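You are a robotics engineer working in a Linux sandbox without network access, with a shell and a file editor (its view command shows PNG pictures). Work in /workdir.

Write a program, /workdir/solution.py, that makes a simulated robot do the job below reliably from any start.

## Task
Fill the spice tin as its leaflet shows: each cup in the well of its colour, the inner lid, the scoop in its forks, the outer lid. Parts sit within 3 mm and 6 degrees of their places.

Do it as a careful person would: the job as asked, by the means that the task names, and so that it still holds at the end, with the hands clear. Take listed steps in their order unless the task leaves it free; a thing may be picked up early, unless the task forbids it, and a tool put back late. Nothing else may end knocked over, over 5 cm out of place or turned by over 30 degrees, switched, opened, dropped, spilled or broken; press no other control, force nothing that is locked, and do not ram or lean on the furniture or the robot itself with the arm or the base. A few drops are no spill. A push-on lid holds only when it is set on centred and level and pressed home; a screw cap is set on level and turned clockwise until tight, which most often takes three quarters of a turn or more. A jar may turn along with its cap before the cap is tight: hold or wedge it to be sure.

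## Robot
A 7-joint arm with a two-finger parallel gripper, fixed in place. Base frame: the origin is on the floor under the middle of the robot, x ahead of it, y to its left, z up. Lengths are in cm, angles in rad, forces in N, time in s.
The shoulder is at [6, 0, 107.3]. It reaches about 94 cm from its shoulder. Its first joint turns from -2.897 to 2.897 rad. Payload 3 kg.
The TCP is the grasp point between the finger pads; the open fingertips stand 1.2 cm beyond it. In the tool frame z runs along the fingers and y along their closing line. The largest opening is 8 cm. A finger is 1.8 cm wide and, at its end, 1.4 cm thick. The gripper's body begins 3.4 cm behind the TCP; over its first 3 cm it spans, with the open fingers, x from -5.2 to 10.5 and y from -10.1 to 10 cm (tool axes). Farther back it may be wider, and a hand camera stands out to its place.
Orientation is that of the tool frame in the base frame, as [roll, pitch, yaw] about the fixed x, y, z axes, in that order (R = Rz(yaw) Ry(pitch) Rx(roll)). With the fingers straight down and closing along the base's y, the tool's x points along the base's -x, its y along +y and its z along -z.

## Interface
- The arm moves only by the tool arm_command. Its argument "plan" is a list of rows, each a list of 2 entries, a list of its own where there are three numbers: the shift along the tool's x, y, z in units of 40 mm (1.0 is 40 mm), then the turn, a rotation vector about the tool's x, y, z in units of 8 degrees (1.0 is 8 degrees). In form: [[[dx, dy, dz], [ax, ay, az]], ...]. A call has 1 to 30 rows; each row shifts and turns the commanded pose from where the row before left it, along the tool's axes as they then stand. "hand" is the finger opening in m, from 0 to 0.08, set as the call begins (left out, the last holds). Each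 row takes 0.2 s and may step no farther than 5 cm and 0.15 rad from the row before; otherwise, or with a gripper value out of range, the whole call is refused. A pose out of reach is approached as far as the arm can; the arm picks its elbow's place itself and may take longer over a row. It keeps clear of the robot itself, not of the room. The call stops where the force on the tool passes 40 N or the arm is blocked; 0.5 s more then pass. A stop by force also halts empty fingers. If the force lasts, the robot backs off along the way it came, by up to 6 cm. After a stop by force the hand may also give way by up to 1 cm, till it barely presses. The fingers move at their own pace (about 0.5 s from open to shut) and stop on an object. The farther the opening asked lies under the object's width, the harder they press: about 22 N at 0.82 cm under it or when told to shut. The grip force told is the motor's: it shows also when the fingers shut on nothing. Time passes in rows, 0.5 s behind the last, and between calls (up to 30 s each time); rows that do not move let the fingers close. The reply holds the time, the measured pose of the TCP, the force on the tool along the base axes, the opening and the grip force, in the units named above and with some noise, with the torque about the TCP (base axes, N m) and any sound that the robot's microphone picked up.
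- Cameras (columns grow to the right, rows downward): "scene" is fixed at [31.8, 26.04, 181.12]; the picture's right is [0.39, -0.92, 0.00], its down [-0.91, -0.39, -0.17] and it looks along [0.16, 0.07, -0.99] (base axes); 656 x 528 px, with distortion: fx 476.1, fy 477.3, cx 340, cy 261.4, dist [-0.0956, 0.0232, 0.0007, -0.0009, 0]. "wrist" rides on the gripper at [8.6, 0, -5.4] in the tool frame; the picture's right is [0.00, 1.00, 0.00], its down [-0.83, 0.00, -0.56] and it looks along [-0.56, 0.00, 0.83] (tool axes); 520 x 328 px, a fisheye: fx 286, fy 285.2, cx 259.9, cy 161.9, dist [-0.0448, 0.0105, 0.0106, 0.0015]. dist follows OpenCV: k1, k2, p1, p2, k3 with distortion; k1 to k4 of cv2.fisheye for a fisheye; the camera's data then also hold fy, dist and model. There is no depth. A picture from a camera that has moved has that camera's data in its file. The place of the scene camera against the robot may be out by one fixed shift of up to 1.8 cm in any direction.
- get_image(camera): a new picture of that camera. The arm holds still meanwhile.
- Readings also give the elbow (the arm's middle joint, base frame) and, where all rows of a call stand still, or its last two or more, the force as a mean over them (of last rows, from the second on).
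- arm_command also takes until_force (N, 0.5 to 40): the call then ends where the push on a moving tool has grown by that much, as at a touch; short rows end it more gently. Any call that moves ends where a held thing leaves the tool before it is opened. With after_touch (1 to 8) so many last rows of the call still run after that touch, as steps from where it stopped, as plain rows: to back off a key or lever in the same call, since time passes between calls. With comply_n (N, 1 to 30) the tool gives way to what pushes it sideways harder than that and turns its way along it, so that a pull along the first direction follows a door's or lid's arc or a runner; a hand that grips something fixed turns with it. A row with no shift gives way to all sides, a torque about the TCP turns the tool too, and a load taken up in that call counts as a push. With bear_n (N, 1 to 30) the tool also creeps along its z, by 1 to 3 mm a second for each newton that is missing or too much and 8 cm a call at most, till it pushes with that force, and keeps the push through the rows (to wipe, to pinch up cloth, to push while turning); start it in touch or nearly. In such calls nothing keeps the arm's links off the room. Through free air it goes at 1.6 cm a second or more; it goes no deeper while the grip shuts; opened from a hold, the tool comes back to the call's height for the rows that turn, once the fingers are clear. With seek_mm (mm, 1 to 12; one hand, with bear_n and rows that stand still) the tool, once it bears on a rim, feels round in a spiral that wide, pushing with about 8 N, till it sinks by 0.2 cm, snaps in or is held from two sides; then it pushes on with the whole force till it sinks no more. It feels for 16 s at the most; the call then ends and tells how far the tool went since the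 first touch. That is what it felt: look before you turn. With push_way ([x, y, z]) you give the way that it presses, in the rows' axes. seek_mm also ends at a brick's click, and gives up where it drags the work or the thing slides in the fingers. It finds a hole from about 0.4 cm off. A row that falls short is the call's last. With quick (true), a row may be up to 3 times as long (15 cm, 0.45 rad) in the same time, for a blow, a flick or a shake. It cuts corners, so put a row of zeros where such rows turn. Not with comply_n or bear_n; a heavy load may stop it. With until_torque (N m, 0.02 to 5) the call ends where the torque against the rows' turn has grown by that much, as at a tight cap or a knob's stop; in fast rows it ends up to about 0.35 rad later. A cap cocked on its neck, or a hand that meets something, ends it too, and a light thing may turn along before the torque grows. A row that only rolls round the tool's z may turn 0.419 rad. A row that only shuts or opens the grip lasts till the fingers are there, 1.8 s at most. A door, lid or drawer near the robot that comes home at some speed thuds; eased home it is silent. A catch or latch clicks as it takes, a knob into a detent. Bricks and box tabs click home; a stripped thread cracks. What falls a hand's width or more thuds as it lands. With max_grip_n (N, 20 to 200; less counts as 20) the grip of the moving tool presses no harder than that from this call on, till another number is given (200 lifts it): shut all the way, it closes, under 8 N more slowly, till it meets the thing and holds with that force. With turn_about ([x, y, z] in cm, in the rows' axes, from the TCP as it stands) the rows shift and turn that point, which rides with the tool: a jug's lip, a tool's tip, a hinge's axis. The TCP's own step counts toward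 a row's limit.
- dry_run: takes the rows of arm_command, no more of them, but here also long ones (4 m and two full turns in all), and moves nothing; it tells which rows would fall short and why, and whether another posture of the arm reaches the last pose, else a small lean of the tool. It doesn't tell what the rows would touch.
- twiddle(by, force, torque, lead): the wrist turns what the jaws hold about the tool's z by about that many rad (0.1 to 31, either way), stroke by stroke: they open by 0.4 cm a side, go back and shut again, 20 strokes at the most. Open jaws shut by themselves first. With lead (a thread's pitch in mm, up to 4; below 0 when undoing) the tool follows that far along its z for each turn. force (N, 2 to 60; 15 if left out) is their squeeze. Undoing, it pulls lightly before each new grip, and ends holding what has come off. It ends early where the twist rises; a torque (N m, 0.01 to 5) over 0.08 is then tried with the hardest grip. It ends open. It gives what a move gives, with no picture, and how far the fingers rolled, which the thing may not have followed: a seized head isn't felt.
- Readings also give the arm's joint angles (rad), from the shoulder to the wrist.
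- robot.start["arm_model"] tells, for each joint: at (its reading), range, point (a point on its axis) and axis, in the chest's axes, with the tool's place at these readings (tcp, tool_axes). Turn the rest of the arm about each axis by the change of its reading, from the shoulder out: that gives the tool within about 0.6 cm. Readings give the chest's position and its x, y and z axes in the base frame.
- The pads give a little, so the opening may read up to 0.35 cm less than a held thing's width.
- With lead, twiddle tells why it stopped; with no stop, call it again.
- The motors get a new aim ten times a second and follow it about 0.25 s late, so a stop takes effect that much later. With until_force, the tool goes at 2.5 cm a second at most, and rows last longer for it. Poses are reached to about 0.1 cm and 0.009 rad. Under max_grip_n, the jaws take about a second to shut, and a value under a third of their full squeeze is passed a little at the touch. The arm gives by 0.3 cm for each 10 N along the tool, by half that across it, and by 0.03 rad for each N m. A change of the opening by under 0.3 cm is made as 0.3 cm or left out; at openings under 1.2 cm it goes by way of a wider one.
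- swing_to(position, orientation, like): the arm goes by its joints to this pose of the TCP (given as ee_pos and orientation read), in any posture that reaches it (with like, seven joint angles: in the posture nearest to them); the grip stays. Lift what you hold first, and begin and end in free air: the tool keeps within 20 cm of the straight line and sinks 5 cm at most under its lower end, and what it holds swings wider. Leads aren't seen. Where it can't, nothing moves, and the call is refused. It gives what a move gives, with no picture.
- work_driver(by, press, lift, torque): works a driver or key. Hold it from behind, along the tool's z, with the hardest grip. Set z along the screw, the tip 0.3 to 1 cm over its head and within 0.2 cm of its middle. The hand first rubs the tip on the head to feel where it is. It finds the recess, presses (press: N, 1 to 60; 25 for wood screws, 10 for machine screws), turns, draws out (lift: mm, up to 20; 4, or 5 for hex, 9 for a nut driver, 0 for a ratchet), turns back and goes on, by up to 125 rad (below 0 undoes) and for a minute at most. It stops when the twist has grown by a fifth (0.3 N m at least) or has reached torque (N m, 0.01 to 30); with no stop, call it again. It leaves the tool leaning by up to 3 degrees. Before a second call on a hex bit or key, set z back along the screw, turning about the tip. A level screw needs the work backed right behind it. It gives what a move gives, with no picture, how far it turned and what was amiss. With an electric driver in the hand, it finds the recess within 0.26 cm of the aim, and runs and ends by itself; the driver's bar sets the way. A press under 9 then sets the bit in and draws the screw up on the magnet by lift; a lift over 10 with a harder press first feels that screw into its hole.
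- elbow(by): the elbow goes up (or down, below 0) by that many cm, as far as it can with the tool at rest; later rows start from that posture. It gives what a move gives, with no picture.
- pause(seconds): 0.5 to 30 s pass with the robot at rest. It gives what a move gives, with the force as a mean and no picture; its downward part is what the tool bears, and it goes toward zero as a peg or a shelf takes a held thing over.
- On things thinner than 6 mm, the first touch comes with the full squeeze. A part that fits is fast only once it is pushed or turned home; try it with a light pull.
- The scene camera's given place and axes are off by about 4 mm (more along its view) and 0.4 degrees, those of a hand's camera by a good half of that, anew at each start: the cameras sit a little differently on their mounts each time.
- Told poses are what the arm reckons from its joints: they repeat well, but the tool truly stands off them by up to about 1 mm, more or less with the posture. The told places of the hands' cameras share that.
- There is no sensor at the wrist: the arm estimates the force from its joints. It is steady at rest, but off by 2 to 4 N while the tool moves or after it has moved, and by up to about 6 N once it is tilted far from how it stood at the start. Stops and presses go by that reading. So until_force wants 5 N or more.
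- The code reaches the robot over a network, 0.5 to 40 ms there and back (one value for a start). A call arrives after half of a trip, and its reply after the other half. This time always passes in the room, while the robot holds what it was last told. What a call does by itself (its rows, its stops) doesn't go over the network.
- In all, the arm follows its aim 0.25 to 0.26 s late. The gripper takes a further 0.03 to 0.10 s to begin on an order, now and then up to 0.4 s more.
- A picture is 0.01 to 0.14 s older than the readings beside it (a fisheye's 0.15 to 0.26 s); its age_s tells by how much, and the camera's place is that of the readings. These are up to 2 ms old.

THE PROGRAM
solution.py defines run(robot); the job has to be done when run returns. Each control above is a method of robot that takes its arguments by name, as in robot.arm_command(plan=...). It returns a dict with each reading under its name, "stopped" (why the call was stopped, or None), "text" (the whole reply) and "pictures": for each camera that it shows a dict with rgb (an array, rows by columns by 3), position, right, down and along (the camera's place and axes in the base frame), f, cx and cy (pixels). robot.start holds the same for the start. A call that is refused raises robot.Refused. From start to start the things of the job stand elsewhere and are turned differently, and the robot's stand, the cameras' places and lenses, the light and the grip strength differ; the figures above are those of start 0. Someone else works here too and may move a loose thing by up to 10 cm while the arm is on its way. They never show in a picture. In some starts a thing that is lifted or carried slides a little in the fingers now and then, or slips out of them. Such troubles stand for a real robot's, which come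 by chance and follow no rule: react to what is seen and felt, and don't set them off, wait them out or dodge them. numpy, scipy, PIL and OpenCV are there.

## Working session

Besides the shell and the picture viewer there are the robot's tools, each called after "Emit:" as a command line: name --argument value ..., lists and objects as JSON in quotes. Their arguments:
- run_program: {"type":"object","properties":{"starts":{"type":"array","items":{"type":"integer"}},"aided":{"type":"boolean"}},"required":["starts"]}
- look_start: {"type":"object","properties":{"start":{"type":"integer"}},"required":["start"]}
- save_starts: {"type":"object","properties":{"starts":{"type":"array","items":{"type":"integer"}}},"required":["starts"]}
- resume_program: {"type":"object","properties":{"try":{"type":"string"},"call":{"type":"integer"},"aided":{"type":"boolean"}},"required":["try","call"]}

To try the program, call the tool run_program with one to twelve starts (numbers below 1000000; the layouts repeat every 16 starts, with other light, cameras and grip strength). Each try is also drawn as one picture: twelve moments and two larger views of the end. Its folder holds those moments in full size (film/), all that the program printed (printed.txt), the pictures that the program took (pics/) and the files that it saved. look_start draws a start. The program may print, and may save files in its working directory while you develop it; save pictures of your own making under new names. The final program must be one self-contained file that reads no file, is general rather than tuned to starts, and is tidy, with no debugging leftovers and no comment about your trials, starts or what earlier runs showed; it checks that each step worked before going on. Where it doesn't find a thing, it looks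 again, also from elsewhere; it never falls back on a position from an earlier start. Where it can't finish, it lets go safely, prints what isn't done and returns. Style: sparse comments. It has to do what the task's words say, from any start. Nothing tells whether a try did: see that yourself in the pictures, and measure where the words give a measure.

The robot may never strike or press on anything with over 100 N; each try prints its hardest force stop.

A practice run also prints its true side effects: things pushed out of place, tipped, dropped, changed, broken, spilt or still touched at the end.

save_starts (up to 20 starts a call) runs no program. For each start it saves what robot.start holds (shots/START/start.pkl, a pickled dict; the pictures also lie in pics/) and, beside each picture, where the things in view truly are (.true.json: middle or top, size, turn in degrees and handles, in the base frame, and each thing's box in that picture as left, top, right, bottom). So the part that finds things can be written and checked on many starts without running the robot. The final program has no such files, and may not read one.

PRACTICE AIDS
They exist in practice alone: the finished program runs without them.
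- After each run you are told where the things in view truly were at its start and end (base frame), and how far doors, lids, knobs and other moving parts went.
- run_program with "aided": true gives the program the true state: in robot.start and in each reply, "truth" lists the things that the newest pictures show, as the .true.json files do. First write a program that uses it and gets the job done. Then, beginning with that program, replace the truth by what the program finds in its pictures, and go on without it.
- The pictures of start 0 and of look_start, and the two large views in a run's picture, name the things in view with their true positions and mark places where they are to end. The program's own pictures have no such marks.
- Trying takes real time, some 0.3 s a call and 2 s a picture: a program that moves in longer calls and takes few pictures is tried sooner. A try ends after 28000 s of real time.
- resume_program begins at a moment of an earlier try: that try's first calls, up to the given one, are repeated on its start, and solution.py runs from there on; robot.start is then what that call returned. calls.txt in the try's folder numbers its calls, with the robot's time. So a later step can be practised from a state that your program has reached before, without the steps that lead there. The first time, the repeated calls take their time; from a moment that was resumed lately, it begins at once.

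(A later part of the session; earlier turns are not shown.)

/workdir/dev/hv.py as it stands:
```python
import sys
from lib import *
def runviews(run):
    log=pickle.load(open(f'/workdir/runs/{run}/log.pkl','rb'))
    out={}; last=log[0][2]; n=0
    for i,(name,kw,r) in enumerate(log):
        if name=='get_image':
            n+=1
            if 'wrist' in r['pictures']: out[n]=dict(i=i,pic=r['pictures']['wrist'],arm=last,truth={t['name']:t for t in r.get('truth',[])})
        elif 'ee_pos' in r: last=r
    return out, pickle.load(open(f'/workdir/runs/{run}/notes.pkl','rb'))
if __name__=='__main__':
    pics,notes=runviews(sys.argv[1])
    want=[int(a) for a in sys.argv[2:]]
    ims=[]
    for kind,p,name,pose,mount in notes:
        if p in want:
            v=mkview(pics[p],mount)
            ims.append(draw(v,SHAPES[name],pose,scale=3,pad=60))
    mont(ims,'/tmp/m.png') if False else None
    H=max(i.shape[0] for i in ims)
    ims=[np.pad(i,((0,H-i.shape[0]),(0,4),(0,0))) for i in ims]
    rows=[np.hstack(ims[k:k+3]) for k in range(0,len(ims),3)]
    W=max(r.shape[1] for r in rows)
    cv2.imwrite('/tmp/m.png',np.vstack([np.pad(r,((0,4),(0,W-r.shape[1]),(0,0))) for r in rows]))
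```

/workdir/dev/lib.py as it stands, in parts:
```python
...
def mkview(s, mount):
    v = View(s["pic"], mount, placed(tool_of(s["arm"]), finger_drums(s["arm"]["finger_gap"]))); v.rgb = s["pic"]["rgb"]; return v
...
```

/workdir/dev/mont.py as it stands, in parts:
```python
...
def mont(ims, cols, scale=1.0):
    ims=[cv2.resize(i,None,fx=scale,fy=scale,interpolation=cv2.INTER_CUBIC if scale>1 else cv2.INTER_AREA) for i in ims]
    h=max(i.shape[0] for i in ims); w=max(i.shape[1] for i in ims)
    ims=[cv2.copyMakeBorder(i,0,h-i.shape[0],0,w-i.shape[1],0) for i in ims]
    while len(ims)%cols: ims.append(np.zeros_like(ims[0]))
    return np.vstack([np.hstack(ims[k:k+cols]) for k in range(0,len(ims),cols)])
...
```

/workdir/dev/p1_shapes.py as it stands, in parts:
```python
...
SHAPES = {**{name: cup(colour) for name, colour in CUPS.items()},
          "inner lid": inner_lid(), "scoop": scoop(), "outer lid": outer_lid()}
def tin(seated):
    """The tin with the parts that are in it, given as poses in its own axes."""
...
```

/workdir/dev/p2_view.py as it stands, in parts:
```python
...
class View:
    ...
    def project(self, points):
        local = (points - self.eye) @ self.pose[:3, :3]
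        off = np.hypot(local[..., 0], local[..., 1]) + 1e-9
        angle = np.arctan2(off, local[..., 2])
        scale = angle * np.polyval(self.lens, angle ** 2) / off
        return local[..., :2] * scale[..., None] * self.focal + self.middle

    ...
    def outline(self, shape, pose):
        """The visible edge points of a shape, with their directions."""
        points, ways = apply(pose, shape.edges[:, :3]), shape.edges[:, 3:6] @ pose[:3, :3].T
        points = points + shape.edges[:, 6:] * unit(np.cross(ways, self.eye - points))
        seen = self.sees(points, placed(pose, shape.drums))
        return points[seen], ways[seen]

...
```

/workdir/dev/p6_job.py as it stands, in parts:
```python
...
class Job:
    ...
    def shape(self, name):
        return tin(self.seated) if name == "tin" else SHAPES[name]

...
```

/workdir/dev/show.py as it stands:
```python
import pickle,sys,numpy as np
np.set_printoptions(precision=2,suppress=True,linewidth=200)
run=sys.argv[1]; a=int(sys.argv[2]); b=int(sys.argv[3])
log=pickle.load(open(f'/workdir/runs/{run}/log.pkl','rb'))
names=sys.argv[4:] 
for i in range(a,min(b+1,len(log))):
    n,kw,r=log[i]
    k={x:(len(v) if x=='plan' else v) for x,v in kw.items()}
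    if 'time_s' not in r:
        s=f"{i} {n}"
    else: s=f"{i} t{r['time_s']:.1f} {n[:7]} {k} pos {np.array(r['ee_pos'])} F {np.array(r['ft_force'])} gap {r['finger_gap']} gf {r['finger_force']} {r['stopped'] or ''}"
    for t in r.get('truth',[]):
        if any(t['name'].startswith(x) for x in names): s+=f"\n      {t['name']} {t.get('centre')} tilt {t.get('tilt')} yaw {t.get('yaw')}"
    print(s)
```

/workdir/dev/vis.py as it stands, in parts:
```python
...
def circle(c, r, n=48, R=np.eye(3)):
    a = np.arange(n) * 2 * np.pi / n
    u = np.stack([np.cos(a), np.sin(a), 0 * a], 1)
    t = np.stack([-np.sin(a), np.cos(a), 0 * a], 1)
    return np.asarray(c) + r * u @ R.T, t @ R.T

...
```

```bash
cd /workdir/runs && cut -c1-190 010_start0/debug.txt
```

```text
[15 p7] survey {'tin': 1, 'turm': 1, 'chil': 1, 'card': 2, 'salt': 3, 'cumi': 2, 'must': 3, 'rose': 1, 'inne': 2, 'scoo': 3, 'oute': 1}
[21 p10] mount [ 0.06 -0.31  0.07] [-0.19  0.14 -0.08] true [53.0, 28.9, 76.4] err [0.07 0.05 0.  ] tilt 0.1/0 dyaw 0.2 score 0.73
[26 p12] inspect turmeric cup true [55.9, 7.4, 76.6] err [-0.02 -0.06 -0.04] tilt 0.2/0 score 0.69
[26 p12]   grasp turmeric cup [ 0.  -0.  -0.8] lean 0 twist 7 stretch 42.6
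[37 p14]   hand tool in part [-0.07  0.05 -0.79] rot [-0.02  0.31 -0.  ] score 0.71 gap 4.55 true [55.9, 7.3, 76.6] err [ 0.09  0.04 -0.07] tilt 0.6/0
[38 p14]   took turmeric cup gap 4.55 last look 0.71
[40 p15]   hand tool in part [-0.05  0.04 -0.78] rot [-0.05  0.34 -0.  ] score 0.64 gap 4.55 true [52.9, 28.9, 84.4] err [ 0.14  0.03 -0.04] tilt 0.2/0
[40 p15]   tin true [53.0, 28.9, 76.4] err [0.1  0.03 0.02] tilt 0.2/0 dyaw 0.2 score 0.67
[42 p16]   hand tool in part [-0.03  0.05 -0.76] rot [-0.09  0.49 -0.  ] score 0.74 gap 4.55 true [52.9, 28.8, 78.5] err [ 0.15  0.07 -0.08] tilt 0.1/0
[44 p16]   lower height -0.10 twist 5 stretch 47.5 off [-0.01 -0.02] F [0.1, 0.4, 2.8]
[52 p18] inspect turmeric cup true [53.0, 28.9, 76.2] err [-0.05 -0.   -0.  ] tilt 1.5/0 score 0.59
[52 p18]   tin true [53.0, 28.9, 76.4] err [0.1  0.03 0.  ] tilt 0.3/0 dyaw 0.2 score 0.70
[52 p18]   in place True [-0.12  0.04 -0.  ] [  1.08   1.11 -51.22]
[56 p20] inspect chilli cup true [43.2, 41.5, 76.6] err [-0.02 -0.01  0.03] tilt 0.6/0 score 0.63
[56 p20]   grasp chilli cup [ 0.   0.  -0.4] lean 0 twist -3 stretch 47.7
[66 p22]   hand tool in part [-0.04  0.05 -0.35] rot [0.03 0.05 0.  ] score 0.70 gap 4.51 true [43.2, 41.4, 76.6] err [ 0.08  0.05 -0.05] tilt 0.5/0
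[67 p22]   took chilli cup gap 4.51 last look 0.70
[69 p23]   hand tool in part [-0.06  0.05 -0.36] rot [0.09 0.12 0.  ] score 0.69 gap 4.51 true [56.6, 33.4, 84.4] err [ 0.1   0.08 -0.08] tilt 0.2/0
[69 p23]   tin true [53.0, 28.9, 76.4] err [ 0.14  0.07 -0.01] tilt 0.3/0 dyaw 0.2 score 0.67
[71 p24]   hand tool in part [-0.07  0.05 -0.38] rot [ 0.08  0.33 -0.  ] score 0.78 gap 4.51 true [56.6, 33.4, 78.5] err [ 0.15  0.01 -0.08] tilt 0.3/0
[74 p24]   lower height -0.02 twist 18 stretch 52.8 off [0.01 0.03] F [0.1, 0.5, 2.4]
[82 p26] inspect chilli cup true [56.6, 33.5, 76.2] err [ 0.05 -0.03  0.04] tilt 1.7/0 score 0.60
[82 p26]   tin true [53.0, 28.9, 76.4] err [0.12 0.04 0.  ] tilt 0.5/0 dyaw 0.3 score 0.65
[82 p26]   in place True [-0.11  0.04  0.03] [  1.43  -1.   -51.26]
[86 p28] inspect salt cup true [24.8, 52.4, 76.6] err [-0.03  0.02  0.09] tilt 1.3/0 score 0.64
[86 p28]   grasp salt cup [ 0.  -0.  -0.4] lean 0 twist 5 stretch 47.7
[95 p30]   hand tool in part [-0.12  0.06 -0.28] rot [-0.02  0.67  0.  ] score 0.71 gap 4.48 true [24.8, 52.4, 76.6] err [ 0.12  0.09 -0.05] tilt 0.4/0
[96 p30]   took salt cup gap 4.48 last look 0.70
[98 p31]   hand tool in part [-0.08  0.07 -0.31] rot [0.06 0.48 0.  ] score 0.74 gap 4.48 true [47.4, 29.9, 84.3] err [ 0.08 -0.   -0.02] tilt 0.0/0
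[98 p31]   tin true [53.0, 28.9, 76.4] err [ 0.07  0.03 -0.01] tilt 0.4/0 dyaw 0.3 score 0.70
[100 p32]   hand tool in part [-0.07  0.05 -0.32] rot [0.08 0.26 0.  ] score 0.62 gap 4.48 true [47.3, 29.8, 78.4] err [0.08 0.03 0.01] tilt 0.3/0
[102 p32]   lower height -0.06 twist -44 stretch 43.3 off [0.04 0.06] F [0.5, 0.7, 0.3]
[110 p34] inspect salt cup true [47.3, 29.9, 76.2] err [-0.05 -0.05  0.04] tilt 2.5/0 score 0.61
[110 p34]   tin true [53.0, 28.9, 76.4] err [ 0.06  0.05 -0.03] tilt 0.4/0 dyaw 0.4 score 0.63
[110 p34]   in place True [ 0.01 -0.03  0.07] [   3.65    0.67 -171.33]
[114 p36] inspect mustard seed cup true [27.9, 42.5, 76.6] err [-0.04  0.06  0.06] tilt 1.4/0 score 0.60
[114 p36]   grasp mustard seed cup [ 0.  -0.  -0.4] lean 0 twist -3 stretch 40.0
[123 p38]   hand tool in part [-0.02  0.04 -0.33] rot [ 0.02  0.49 -0.  ] score 0.68 gap 4.55 true [27.9, 42.5, 76.6] err [ 0.05  0.1  -0.05] tilt 0.2/0
[124 p38]   took mustard seed cup gap 4.55 last look 0.68
[126 p39]   hand tool in part [-0.07  0.03 -0.31] rot [-0.    0.76 -0.  ] score 0.73 gap 4.55 true [55.1, 23.5, 84.4] err [ 0.03  0.06 -0.1 ] tilt 0.2/0
[126 p39]   tin true [53.0, 28.9, 76.4] err [ 0.07  0.07 -0.  ] tilt 0.3/0 dyaw 0.2 score 0.72
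[128 p40]   hand tool in part [-0.05 -0.01 -0.34] rot [ 0.02  0.58 -0.  ] score 0.69 gap 4.55 true [55.1, 23.5, 78.5] err [ 0.03  0.02 -0.06] tilt 0.1/0
[131 p40]   lower height -0.04 twist 86 stretch 46.5 off [-0.03 -0.09] F [2.0, 1.0, 1.8]
[139 p42] inspect mustard seed cup true [55.1, 23.4, 76.2] err [ 0.05  0.05 -0.05] tilt 1.6/0 score 0.67
[139 p42]   tin true [53.0, 28.9, 76.4] err [ 0.09 -0.    0.05] tilt 0.3/0 dyaw 0.2 score 0.62
[139 p42]   in place True [ 0.08 -0.07 -0.1 ] [ 1.66  0.22 68.77]
[143 p44] inspect cardamom cup true [71.1, -7.4, 76.6] err [ 0.08  0.03 -0.  ] tilt 0.4/0 score 0.70
[143 p44]   grasp cardamom cup [0.33 0.   0.  ] lean 0 twist 6 stretch 57.7
[152 p46]   hand tool in part [ 0.3   0.03 -0.07] rot [-0.02  0.42 -0.  ] score 0.49 gap 4.55 true [71.1, -7.4, 76.6] err [ 0.11 -0.03  0.02] tilt 0.3/0
[153 p46]   took cardamom cup gap 4.55 last look 0.49
[156 p47]   hand tool in part [0.27 0.04 0.2 ] rot [-0.    0.31 -0.  ] score 0.74 gap 4.51 true [50.9, 34.2, 84.2] err [ 0.08  0.12 -0.1 ] tilt 0.1/0
[156 p47]   tin true [53.0, 28.9, 76.4] err [ 0.06  0.12 -0.03] tilt 0.0/0 dyaw 0.2 score 0.67
[158 p48]   hand tool in part [0.28 0.03 0.19] rot [ 0.07  0.22 -0.  ] score 0.73 gap 4.51 true [50.9, 34.3, 78.5] err [ 0.04  0.11 -0.04] tilt 0.1/0
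[160 p48]   lower height -0.04 twist 74 stretch 48.6 off [-0.02  0.01] F [-0.6, 0.4, 1.9]
[168 p50] inspect cardamom cup true [50.9, 34.3, 76.2] err [-0.04  0.04  0.06] tilt 1.3/0 score 0.60
[168 p50]   tin true [53.0, 28.9, 76.4] err [ 0.06  0.06 -0.04] tilt 0.3/0 dyaw 0.3 score 0.62
[168 p50]   in place True [-0.02  0.12  0.1 ] [   0.78   -1.37 -111.32]
[172 p52] inspect cumin cup true [59.6, 0.2, 76.3] err [ 0.14 -0.03  0.  ] tilt 18.6/17 score 0.65
[172 p52]   grasp cumin cup [-0.33  0.    0.  ] lean 19 twist -46 stretch 41.5
[181 p54]   hand tool in part [-0.32  0.05 -0.05] rot [-0.25  0.1   0.  ] score 0.59 gap 4.51 true [59.5, 0.1, 76.3] err [ 0.17  0.03 -0.04] tilt 17.8/17
[182 p54]   took cumin cup gap 4.51 last look 0.59
[184 p55]   hand tool in part [-0.36  0.02 -0.03] rot [-0.45 -0.26 -0.  ] score 0.61 gap 4.51 true [49.4, 24.4, 84.4] err [ 0.11  0.11 -0.11] tilt 0.5/1
[184 p55]   tin true [53.0, 28.9, 76.4] err [ 0.11  0.06 -0.03] tilt 0.3/0 dyaw -0.2 score 0.55
[186 p56]   hand tool in part [-0.28  0.01  0.24] rot [-0.25  0.14 -0.  ] score 0.61 gap 4.44 true [49.3, 24.4, 78.2] err [ 0.09  0.03 -0.07] tilt 0.6/1
[188 p56]   lower height -0.02 twist 21 stretch 41.9 off [0.06 0.03] F [0.0, -0.3, 2.0]
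[196 p58] inspect cumin cup true [49.4, 24.4, 76.2] err [-0.    0.08 -0.06] tilt 0.7/0 score 0.65
[196 p58]   tin true [53.0, 28.9, 76.4] err [-0.01  0.    0.01] tilt 0.2/0 dyaw 0.3 score 0.57
[196 p58]   in place True [-0.06 -0.02 -0.07] [  0.12   0.84 128.72]
[200 p60] inspect rose petal cup true [70.9, 7.3, 76.6] err [ 0.06 -0.02 -0.01] tilt 0.7/0 score 0.65
[200 p60]   grasp rose petal cup [0.33 0.   0.  ] lean 0 twist 9 stretch 57.5
[209 p62]   hand tool in part [ 0.33  0.04 -0.03] rot [-0.13  0.52  0.  ] score 0.64 gap 4.55 true [70.9, 7.3, 76.6] err [ 0.09 -0.05 -0.  ] tilt 0.4/0
[210 p62]   took rose petal cup gap 4.55 last look 0.64
[212 p63]   hand tool in part [0.3  0.06 0.01] rot [-0.21  0.84  0.  ] score 0.63 gap 4.55 true [58.7, 28.1, 84.3] err [ 0.07 -0.03 -0.03] tilt 0.6/1
[212 p63]   tin true [53.0, 28.9, 76.4] err [ 0.07 -0.03 -0.02] tilt 0.5/0 dyaw 0.3 score 0.67
[214 p64]   hand tool in part [ 0.31  0.05 -0.05] rot [-0.21  0.69 -0.  ] score 0.62 gap 4.55 true [58.8, 28.1, 78.4] err [ 0.02 -0.04  0.02] tilt 0.2/0
[216 p64]   lower height 0.03 twist -36 stretch 52.1 off [0.05 0.  ] F [0.5, -0.3, 2.1]
[224 p66] inspect rose petal cup true [58.8, 28.0, 76.2] err [0.01 0.06 0.03] tilt 2.0/0 score 0.61
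[224 p66]   tin true [53.0, 28.9, 76.4] err [0.05 0.02 0.02] tilt 0.6/0 dyaw 0.3 score 0.60
[224 p66]   in place True [-0.01 -0.04  0.01] [ 1.68 -1.12  8.73]
[228 p68] inspect inner lid true [42.9, 67.6, 75.9] err [0.   0.03 0.03] tilt 4.7/5 dyaw 0.5 score 0.75
[228 p68]   grasp inner lid [-0.04 -0.02  2.45] lean 1 twist -6 stretch 69.2
[237 p70]   hand tool in part [-0.02  0.01  2.52] rot [ -1.04  -3.98 -28.83] score 0.69 gap 1.96 true [42.9, 67.6, 75.9] err [ 0.08  0.02 -0.03] tilt 4.4/5 dyaw 2.7
[238 p70]   took inner lid gap 1.96 last look 0.69
[239 p71]   hand tool in part [-0.04  0.04  2.5 ] rot [ -0.98  -3.96 -28.76] score 0.67 gap 1.96 true [42.9, 67.6, 83.7] err [ 0.08  0.03 -0.02] tilt 5.0/5 dyaw 2.8
[240 p71] SOUND ['stopped in row 11: the held thing left the tool; the commanded pose is now the measured one']
[247 p73] inspect inner lid true [45.2, 58.9, 76.0] err [-0.02  0.07  0.05] tilt 0.2/0 dyaw 0.1 score 0.76
[247 p73]   grasp inner lid [0.   0.   2.45] lean 0 twist -49 stretch 62.7
[256 p75]   hand tool in part [-0.02  0.03  2.46] rot [0.16 0.16 0.88] score 0.74 gap 1.96 true [45.2, 58.9, 76.0] err [ 0.05 -0.01  0.01] tilt 0.3/0 dyaw 2.0
[257 p75]   took inner lid gap 1.96 last look 0.73
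[258 p76]   hand tool in part [-0.03  0.07  2.47] rot [ 0.15  0.13 -1.7 ] score 0.71 gap 1.96 true [45.2, 58.8, 83.7] err [ 0.07 -0.   -0.05] tilt 0.4/0 dyaw -0.6
[260 p77]   hand tool in part [-0.02  0.04  2.79] rot [ 0.02  0.29 -1.08] score 0.69 gap 1.93 true [41.2, 21.6, 87.8] err [ 0.04  0.01 -0.04] tilt 0.0/0 dyaw 2.3
[260 p77]   tin true [53.0, 28.9, 76.4] err [-0.12  0.01 -0.01] tilt 0.5/0 dyaw 0.6 score 0.70
[263 p78]   hand tool in part [-0.05  0.02  2.79] rot [ 0.12  0.24 -0.95] score 0.65 gap 1.93 true [53.0, 28.9, 81.3] err [ 0.09  0.03 -0.02] tilt 0.4/0 dyaw 2.5
[265 p78]   lower height -0.12 twist 21 stretch 46.9 off [ 0.07 -0.01] F [0.2, -0.4, 0.7]
[273 p80] inspect inner lid true [53.0, 28.9, 79.5] err [ 0.03  0.01 -0.06] tilt 0.2/0 dyaw 0.7 score 0.73
[273 p80]   in place True [-0.04  0.01 -0.07] [-0.07  0.14 -1.59]
[277 p82] inspect scoop true [34.3, 49.5, 75.9] err [ 0.08  0.04 -0.  ] tilt 0.3/0 dyaw 0.3 score 0.73
[277 p82]   grasp scoop [-3.51  0.    0.8 ] lean 0 twist -105 stretch 49.5
[285 p83] SOUND ['stopped in row 3: the force on the tool passed its limit at 40 N (the readings are from after the stop); the commanded pose is now the measured one']
[286 p84]   hand tool in part [-3.43  0.04  0.8 ] rot [0.   0.34 0.32] score 0.68 gap 1.12 true [34.3, 49.4, 76.0] err [-0.06  0.12 -0.06] tilt 0.6/0 dyaw -0.1
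[287 p84]   took scoop gap 1.12 last look 0.68
[288 p84] SOUND ['stopped in row 11: the held thing left the tool; the commanded pose is now the measured one']
[299 p88] inspect scoop true [43.4, 43.7, 75.3] err [0.09 0.05 0.  ] tilt 1.2/0 dyaw 0.0 score 0.74
[299 p88]   grasp scoop [-3.51 -0.    0.8 ] lean 1 twist -40 stretch 48.8
[308 p90]   hand tool in part [-3.45  0.03  0.89] rot [-0.   -0.31  0.35] score 0.59 gap 1.12 true [43.4, 43.7, 75.3] err [-0.01  0.   -0.02] tilt 0.7/0 dyaw -0.2
[309 p90]   took scoop gap 1.12 last look 0.57
[311 p91]   hand tool in part [-3.45  0.05  0.86] rot [-0.   -0.4   0.49] score 0.61 gap 1.12 true [56.6, 25.9, 83.2] err [-0.   -0.05 -0.06] tilt 0.3/1 dyaw -0.3
[311 p91]   tin true [53.0, 28.9, 76.4] err [0.17 0.05 0.03] tilt 0.5/0 dyaw 1.2 score 0.63
[313 p92]   hand tool in part [-3.34  0.05  0.79] rot [-0.01 -0.34  0.49] score 0.58 gap 1.12 true [56.7, 26.0, 81.7] err [-0.03 -0.12  0.05] tilt 0.2/1 dyaw 0.6
[316 p92]   lower height 0.62 twist 23 stretch 47.4 off [0.07 0.  ] F [0.3, -0.1, -0.2]
[319 p93]   hand tool in part [-3.29  0.05  0.79] rot [-0.   -0.78  0.5 ] score 0.59 gap 1.12 true [56.8, 26.1, 83.0] err [-0.07 -0.15  0.06] tilt 0.4/1 dyaw 0.6
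[319 p93]   tin true [53.0, 28.9, 76.4] err [ 0.16  0.03 -0.02] tilt 0.4/0 dyaw 1.4 score 0.63
[321 p94]   hand tool in part [-3.28  0.04  0.76] rot [-0.01 -0.5   0.42] score 0.62 gap 1.12 true [56.8, 26.1, 81.7] err [-0.05 -0.14  0.03] tilt 0.3/1 dyaw 0.5
[324 p94]   lower height 0.68 twist 23 stretch 47.3 off [0.01 0.06] F [-0.4, 0.1, 1.2]
[328 p95]   hand tool in part [-3.35  0.05  0.75] rot [ 0.03 -0.6   0.55] score 0.59 gap 1.12 true [43.7, 43.7, 83.1] err [-0.16  0.03 -0.03] tilt 0.7/1 dyaw 0.4
[332 p95]   lower height 0.15 twist -41 stretch 48.7 off [0.03 0.  ] F [-0.1, 0.9, 1.7]
[340 p97] inspect scoop true [43.6, 43.7, 75.3] err [ 0.04  0.08 -0.03] tilt 1.6/0 dyaw 0.5 score 0.73
[340 p97]   grasp scoop [-3.51 -0.    0.8 ] lean 2 twist -41 stretch 48.9
[349 p99]   hand tool in part [-3.54  0.04  0.67] rot [ 0.   -2.34  0.49] score 0.60 gap 1.12 true [43.6, 43.7, 75.4] err [-0.01  0.06  0.03] tilt 1.4/0 dyaw 1.0
[350 p99]   took scoop gap 1.12 last look 0.49
[352 p100]   hand tool in part [-3.77  0.07  0.27] rot [ 0.01 -0.29  0.78] score 0.53 gap 1.12 true [56.8, 26.0, 82.6] err [0.21 0.16 0.92] tilt 2.1/2 dyaw 1.1
[352 p100]   tin true [53.0, 28.9, 76.4] err [0.15 0.02 0.  ] tilt 0.3/0 dyaw 1.2 score 0.63
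[354 p101]   hand tool in part [-3.35  0.03  1.03] rot [-0.02 -3.8   0.43] score 0.62 gap 1.12 true [56.5, 25.7, 80.8] err [-0.04 -0.12  0.08] tilt 3.3/4 dyaw 0.3
[357 p101]   lower height 0.55 twist 24 stretch 46.3 off [0.06 0.02] F [0.9, -1.2, 0.9]
[361 p102]   hand tool in part [-3.43  0.03  0.87] rot [ -0.06 -11.74   0.45] score 0.62 gap 1.12 true [43.8, 43.8, 83.1] err [-0.24 -0.06  0.04] tilt 6.7/5 dyaw 0.6
[366 p102]   lower height 0.21 twist -41 stretch 46.5 off [0.04 0.06] F [0.1, 0.5, 1.3]
[374 p104] inspect scoop true [43.9, 43.9, 75.3] err [ 0.06  0.05 -0.02] tilt 1.3/0 dyaw 0.3 score 0.75
[374 p104]   grasp scoop [-3.55 -0.    0.8 ] lean 5 twist -41 stretch 48.2
[383 p106]   hand tool in part [-3.34  0.04  0.85] rot [ 0.02 -4.71  0.31] score 0.63 gap 1.12 true [43.9, 43.9, 75.4] err [-0.16  0.05 -0.04] tilt 0.4/0 dyaw 0.8
[384 p106]   took scoop gap 1.12 last look 0.62
[387 p107]   hand tool in part [-3.29  0.04  0.8 ] rot [ 0.06 -5.36  0.38] score 0.59 gap 1.12 true [44.1, 44.0, 83.0] err [-0.21 -0.01  0.05] tilt 0.6/1 dyaw 0.4
[389 p107]   lower height 0.19 twist -41 stretch 48.2 off [0.02 0.02] F [0.9, 0.8, 1.8]
[397 p109] inspect scoop true [44.2, 44.0, 75.3] err [ 0.04  0.09 -0.03] tilt 1.3/0 dyaw -0.0 score 0.74
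[397 p109]   grasp scoop [-3.51  0.    0.8 ] lean 1 twist -40 stretch 49.5
[406 p111]   hand tool in part [-3.37  0.03  0.79] rot [ 0.02 -1.15  0.26] score 0.62 gap 1.12 true [44.2, 44.1, 75.4] err [-0.12 -0.01 -0.05] tilt 0.2/0 dyaw -0.0
[407 p111]   took scoop gap 1.12 last look 0.61
[409 p112]   hand tool in part [-3.32  0.01  0.81] rot [ 0.04 -0.32  0.03] score 0.60 gap 1.12 true [56.7, 26.1, 83.0] err [ 0.01 -0.16  0.01] tilt 0.9/0 dyaw 0.3
[409 p112]   tin true [53.0, 28.9, 76.4] err [ 0.16  0.04 -0.02] tilt 0.3/0 dyaw 1.2 score 0.63
[411 p113]   hand tool in part [-3.46  0.04  0.65] rot [ 0.05 -1.98  0.37] score 0.61 gap 1.12 true [56.8, 26.1, 81.6] err [ 0.02 -0.08  0.18] tilt 1.5/1 dyaw 0.8
[414 p113]   lower height 0.82 twist 24 stretch 46.6 off [-0.05 -0.06] F [-1.4, -0.2, 2.3]
[417 p114]   hand tool in part [-3.38  0.05  0.84] rot [ 0.06 -0.22  0.37] score 0.57 gap 1.12 true [56.8, 26.0, 82.9] err [-0.04 -0.06 -0.05] tilt 1.9/1 dyaw 0.7
[417 p114]   tin true [53.1, 28.9, 76.4] err [ 0.14  0.07 -0.03] tilt 0.2/0 dyaw 1.5 score 0.61
[419 p115]   hand tool in part [-3.37  0.06  0.79] rot [ 0.08 -0.18  0.41] score 0.59 gap 1.12 true [56.9, 26.0, 81.7] err [-0.06 -0.05 -0.03] tilt 0.1/1 dyaw 0.8
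[424 p115]   lower height 0.71 twist 24 stretch 47.5 off [ 0.04 -0.02] F [-1.0, 0.2, 3.5]
[427 p116]   hand tool in part [-3.29  0.04  0.82] rot [ 0.1  -0.31  0.27] score 0.57 gap 1.12 true [56.9, 26.1, 83.0] err [-0.08 -0.15 -0.01] tilt 0.3/1 dyaw 0.1
[427 p116]   tin true [53.1, 28.9, 76.4] err [ 0.1   0.08 -0.03] tilt 0.2/0 dyaw 1.4 score 0.62
[429 p117]   hand tool in part [-3.48  0.05  0.67] rot [ 0.1  -2.    0.32] score 0.59 gap 1.12 true [56.8, 26.2, 81.6] err [ 0.08 -0.03  0.13] tilt 1.6/1 dyaw 0.1
[433 p117]   lower height 0.80 twist 24 stretch 46.9 off [ 0.03 -0.01] F [-0.5, 0.3, 0.8]
[436 p118]   hand tool in part [-3.34  0.05  0.69] rot [0.09 0.9  0.31] score 0.52 gap 1.12 true [56.7, 26.0, 82.9] err [ 0.02 -0.11  0.16] tilt 2.9/1 dyaw 0.7
[436 p118]   tin true [53.1, 28.9, 76.4] err [ 0.15  0.08 -0.03] tilt 0.2/0 dyaw 1.7 score 0.63
[438 p119]   hand tool in part [-3.25 -0.01  0.73] rot [ 0.07 -1.13 -0.05] score 0.61 gap 1.12 true [56.9, 26.1, 81.5] err [-0.14 -0.14  0.09] tilt 2.1/3 dyaw -0.1
[441 p119]   lower height 0.75 twist 25 stretch 47.3 off [0.02 0.01] F [-0.9, -0.5, 2.3]
[445 p120]   hand tool in part [-3.26  0.02  0.72] rot [ 0.1  -1.81  0.23] score 0.52 gap 1.12 true [44.4, 44.1, 82.9] err [-0.18 -0.02  0.01] tilt 0.9/1 dyaw -0.1
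[449 p120]   lower height 0.24 twist -40 stretch 49.2 off [ 0.01 -0.08] F [-0.3, 1.0, 1.2]
[457 p122] inspect scoop true [44.4, 44.0, 75.3] err [ 0.06  0.09 -0.02] tilt 1.5/0 dyaw -0.1 score 0.73
[457 p122]   grasp scoop [-3.51  0.    0.8 ] lean 2 twist -40 stretch 49.5
[466 p124]   hand tool in part [-3.38  0.03  0.77] rot [ 0.02 -1.75  0.32] score 0.63 gap 1.12 true [44.4, 44.1, 75.3] err [-0.14  0.01  0.07] tilt 0.4/0 dyaw 0.3
[467 p124]   took scoop gap 1.12 last look 0.61
[469 p125]   hand tool in part [-3.33  0.02  0.79] rot [ 0.04 -1.01  0.13] score 0.54 gap 1.12 true [56.9, 26.0, 82.9] err [-0.08 -0.1   0.02] tilt 0.6/0 dyaw 0.4
[469 p125]   tin true [53.1, 28.9, 76.4] err [ 0.12  0.07 -0.03] tilt 0.1/0 dyaw 1.5 score 0.62
[471 p126]   hand tool in part [-3.46  0.03  0.65] rot [ 0.04 -2.44  0.16] score 0.65 gap 1.12 true [56.9, 26.1, 81.6] err [ 0.02 -0.11  0.13] tilt 1.2/1 dyaw -0.0
[476 p126]   lower height 0.82 twist 24 stretch 46.7 off [-0.03  0.05] F [0.5, 0.1, 2.1]
[479 p127]   hand tool in part [-3.36  0.04  0.81] rot [ 0.03 -0.41  0.22] score 0.57 gap 1.12 true [56.9, 26.0, 83.0] err [-0.06 -0.1  -0.03] tilt 2.4/2 dyaw 0.0
[479 p127]   tin true [53.1, 28.9, 76.4] err [ 0.15  0.08 -0.02] tilt 0.1/0 dyaw 1.6 score 0.60
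[481 p128]   hand tool in part [-3.34  0.06  0.82] rot [ 0.05 -0.16  0.26] score 0.62 gap 1.12 true [56.8, 26.1, 81.7] err [ 0.02 -0.14 -0.03] tilt 0.5/1 dyaw 0.1
[484 p128]   lower height 0.66 twist 24 stretch 47.5 off [ 0.02 -0.02] F [1.6, 0.5, 2.2]
[487 p129]   hand tool in part [-3.35  0.05  0.78] rot [ 0.08 -0.71  0.2 ] score 0.58 gap 1.12 true [56.9, 26.1, 83.0] err [-0.05 -0.12  0.04] tilt 0.6/1 dyaw -0.0
[487 p129]   tin true [53.1, 28.9, 76.4] err [ 0.15  0.11 -0.04] tilt 0.1/0 dyaw 1.5 score 0.65
[489 p130]   hand tool in part [-3.32  0.06  0.77] rot [ 0.06 -0.25  0.23] score 0.65 gap 1.12 true [56.9, 26.2, 81.6] err [-0.04 -0.22  0.04] tilt 0.6/1 dyaw 0.5
[492 p130]   lower height 0.74 twist 24 stretch 47.6 off [-0.05  0.01] F [0.4, 0.5, 2.8]
[495 p131]   hand tool in part [-3.31  0.05  0.75] rot [ 0.07 -0.46  0.08] score 0.60 gap 1.12 true [56.9, 26.2, 83.0] err [-0.01 -0.15  0.05] tilt 0.4/1 dyaw 0.4
[495 p131]   tin true [53.1, 28.9, 76.4] err [ 0.18  0.1  -0.03] tilt 0.1/0 dyaw 1.5 score 0.66
[497 p132]   hand tool in part [-3.23  0.04  0.74] rot [ 0.07 -0.58  0.03] score 0.64 gap 1.12 true [56.9, 26.2, 81.6] err [-0.07 -0.22  0.03] tilt 0.4/1 dyaw -0.2
[500 p132]   lower height 0.76 twist 24 stretch 47.5 off [0.08 0.02] F [-0.6, -0.1, 2.2]
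[504 p133]   hand tool in part [-3.13  0.06  0.79] rot [0.1  1.89 0.3 ] score 0.51 gap 1.12 true [44.6, 44.1, 83.0] err [-0.27 -0.05  0.04] tilt 3.4/1 dyaw 0.1
[506 p133]   lower height 0.14 twist -40 stretch 50.2 off [-0.01  0.06] F [-0.1, 0.4, 2.2]
```

View /workdir/runs/010_start0/film.png

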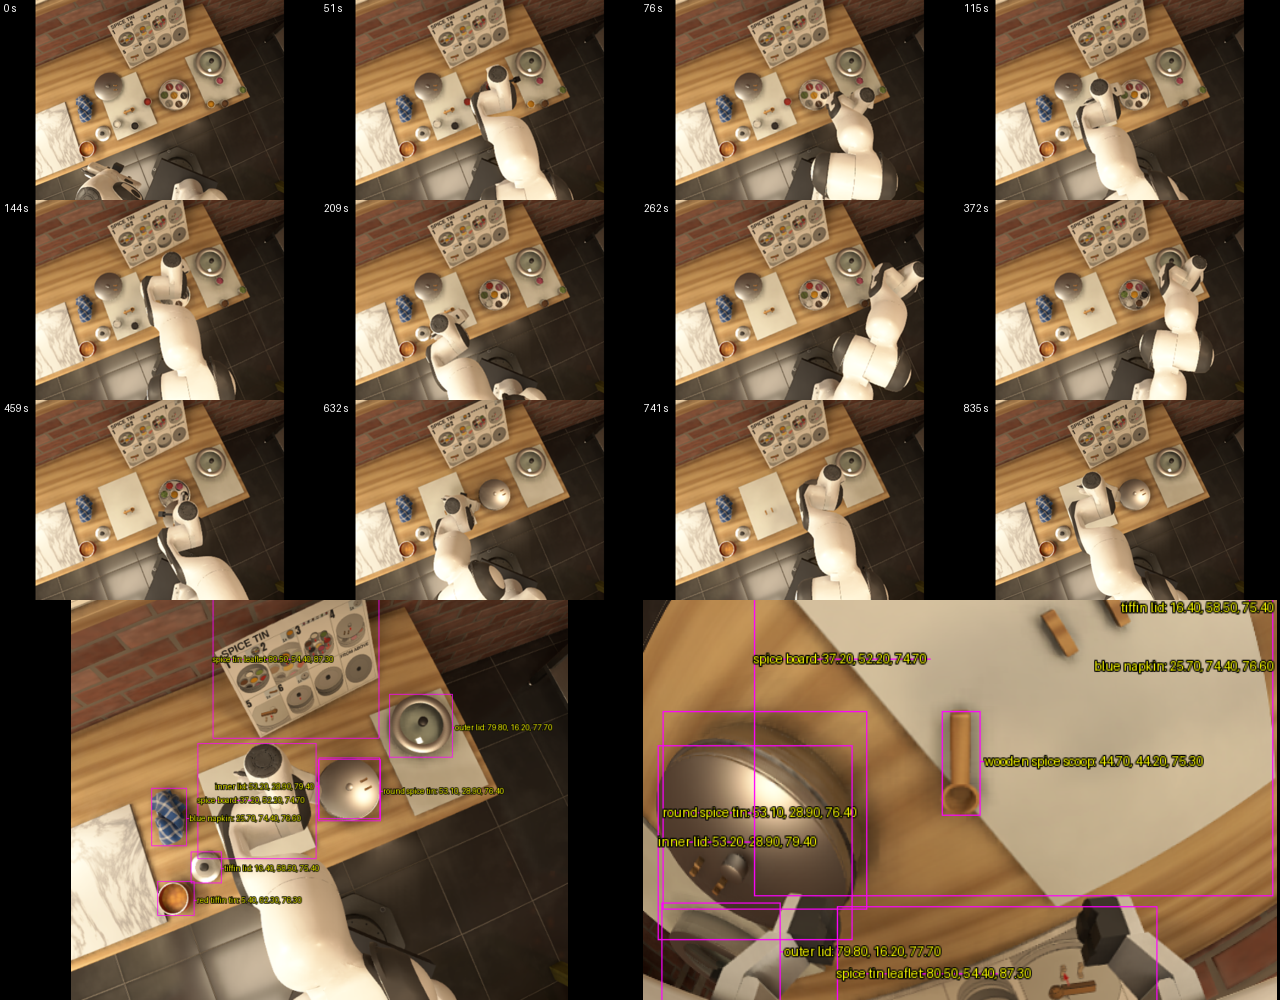

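```bash
cd /workdir/dev && cat > pv.py <<'E'
import sys
from hv import *
# usage: pv.py run scale x0 y0 x1 y1 pics...
pics,notes=runviews(sys.argv[1]); sc=float(sys.argv[2]); x0,y0,x1,y1=map(int,sys.argv[3:7]); ims=[]
for a in sys.argv[7:]:
    p=int(a.rstrip('o')); s=pics[p]
    im=cv2.resize(np.clip(s['pic']['rgb'][...,::-1]*1.25,0,255).astype(np.uint8),None,fx=sc,fy=sc,interpolation=cv2.INTER_CUBIC)
    if a.endswith('o'):
        for kind,q,name,pose,mount in notes:
            if q==p or (kind=='inspect' and q==p+1):
                v=mkview(s,mount); sh=tin(name) if kind=='tin' else tin({}) if name=='tin' else SHAPES[name]
                P,_=v.outline(sh,pose)
                for u in (v.project(P)+0.5)*sc-0.5: cv2.circle(im,tuple(np.round(u*16).astype(int)),16,(255,255,0) if kind=='tin' else (0,255,255),-1,cv2.LINE_AA,4)
    im=im[int(y0*sc):int(y1*sc),int(x0*sc):int(x1*sc)].copy(); cv2.putText(im,a,(3,14),0,0.5,(0,255,0)); ims.append(im)
cv2.imwrite('/tmp/m.png',mont(ims,max(1,min(len(ims),1600//ims[0].shape[1]))))
E
python pv.py 010_start0 3 170 130 350 328 83 84 84o 92 92o 94; python show.py 010_start0 283 286 wooden
```

```text
283 t506.0 arm_com {'plan': 8, 'until_force': 8} pos [33.35 50.46 76.72] F [-0.8 -0.8  3.6] gap 2.62 gf 0.5 
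      wooden spice scoop [34.3, 49.5, 75.9] tilt 0 yaw -44.0
284 t507.3 arm_com {'plan': 4} pos [33.35 50.45 76.72] F [-0.7 -0.8  3.9] gap 2.62 gf 0.1 
      wooden spice scoop [34.3, 49.5, 75.9] tilt 0 yaw -44.0
285 t508.6 arm_com {'plan': 3, 'hand': 0.0} pos [33.38 50.41 76.73] F [0.4 0.8 0.1] gap 1.12 gf 21.6 stopped in row 3: the force on the tool passed its limit at 40 N (the readings are from after the stop); the commanded pose is now the measured one
      wooden spice scoop [34.3, 49.4, 76.0] tilt 0 yaw -44.0
286 get_image
      wooden spice scoop [34.3, 49.4, 76.0] tilt 0 yaw -44.0
```

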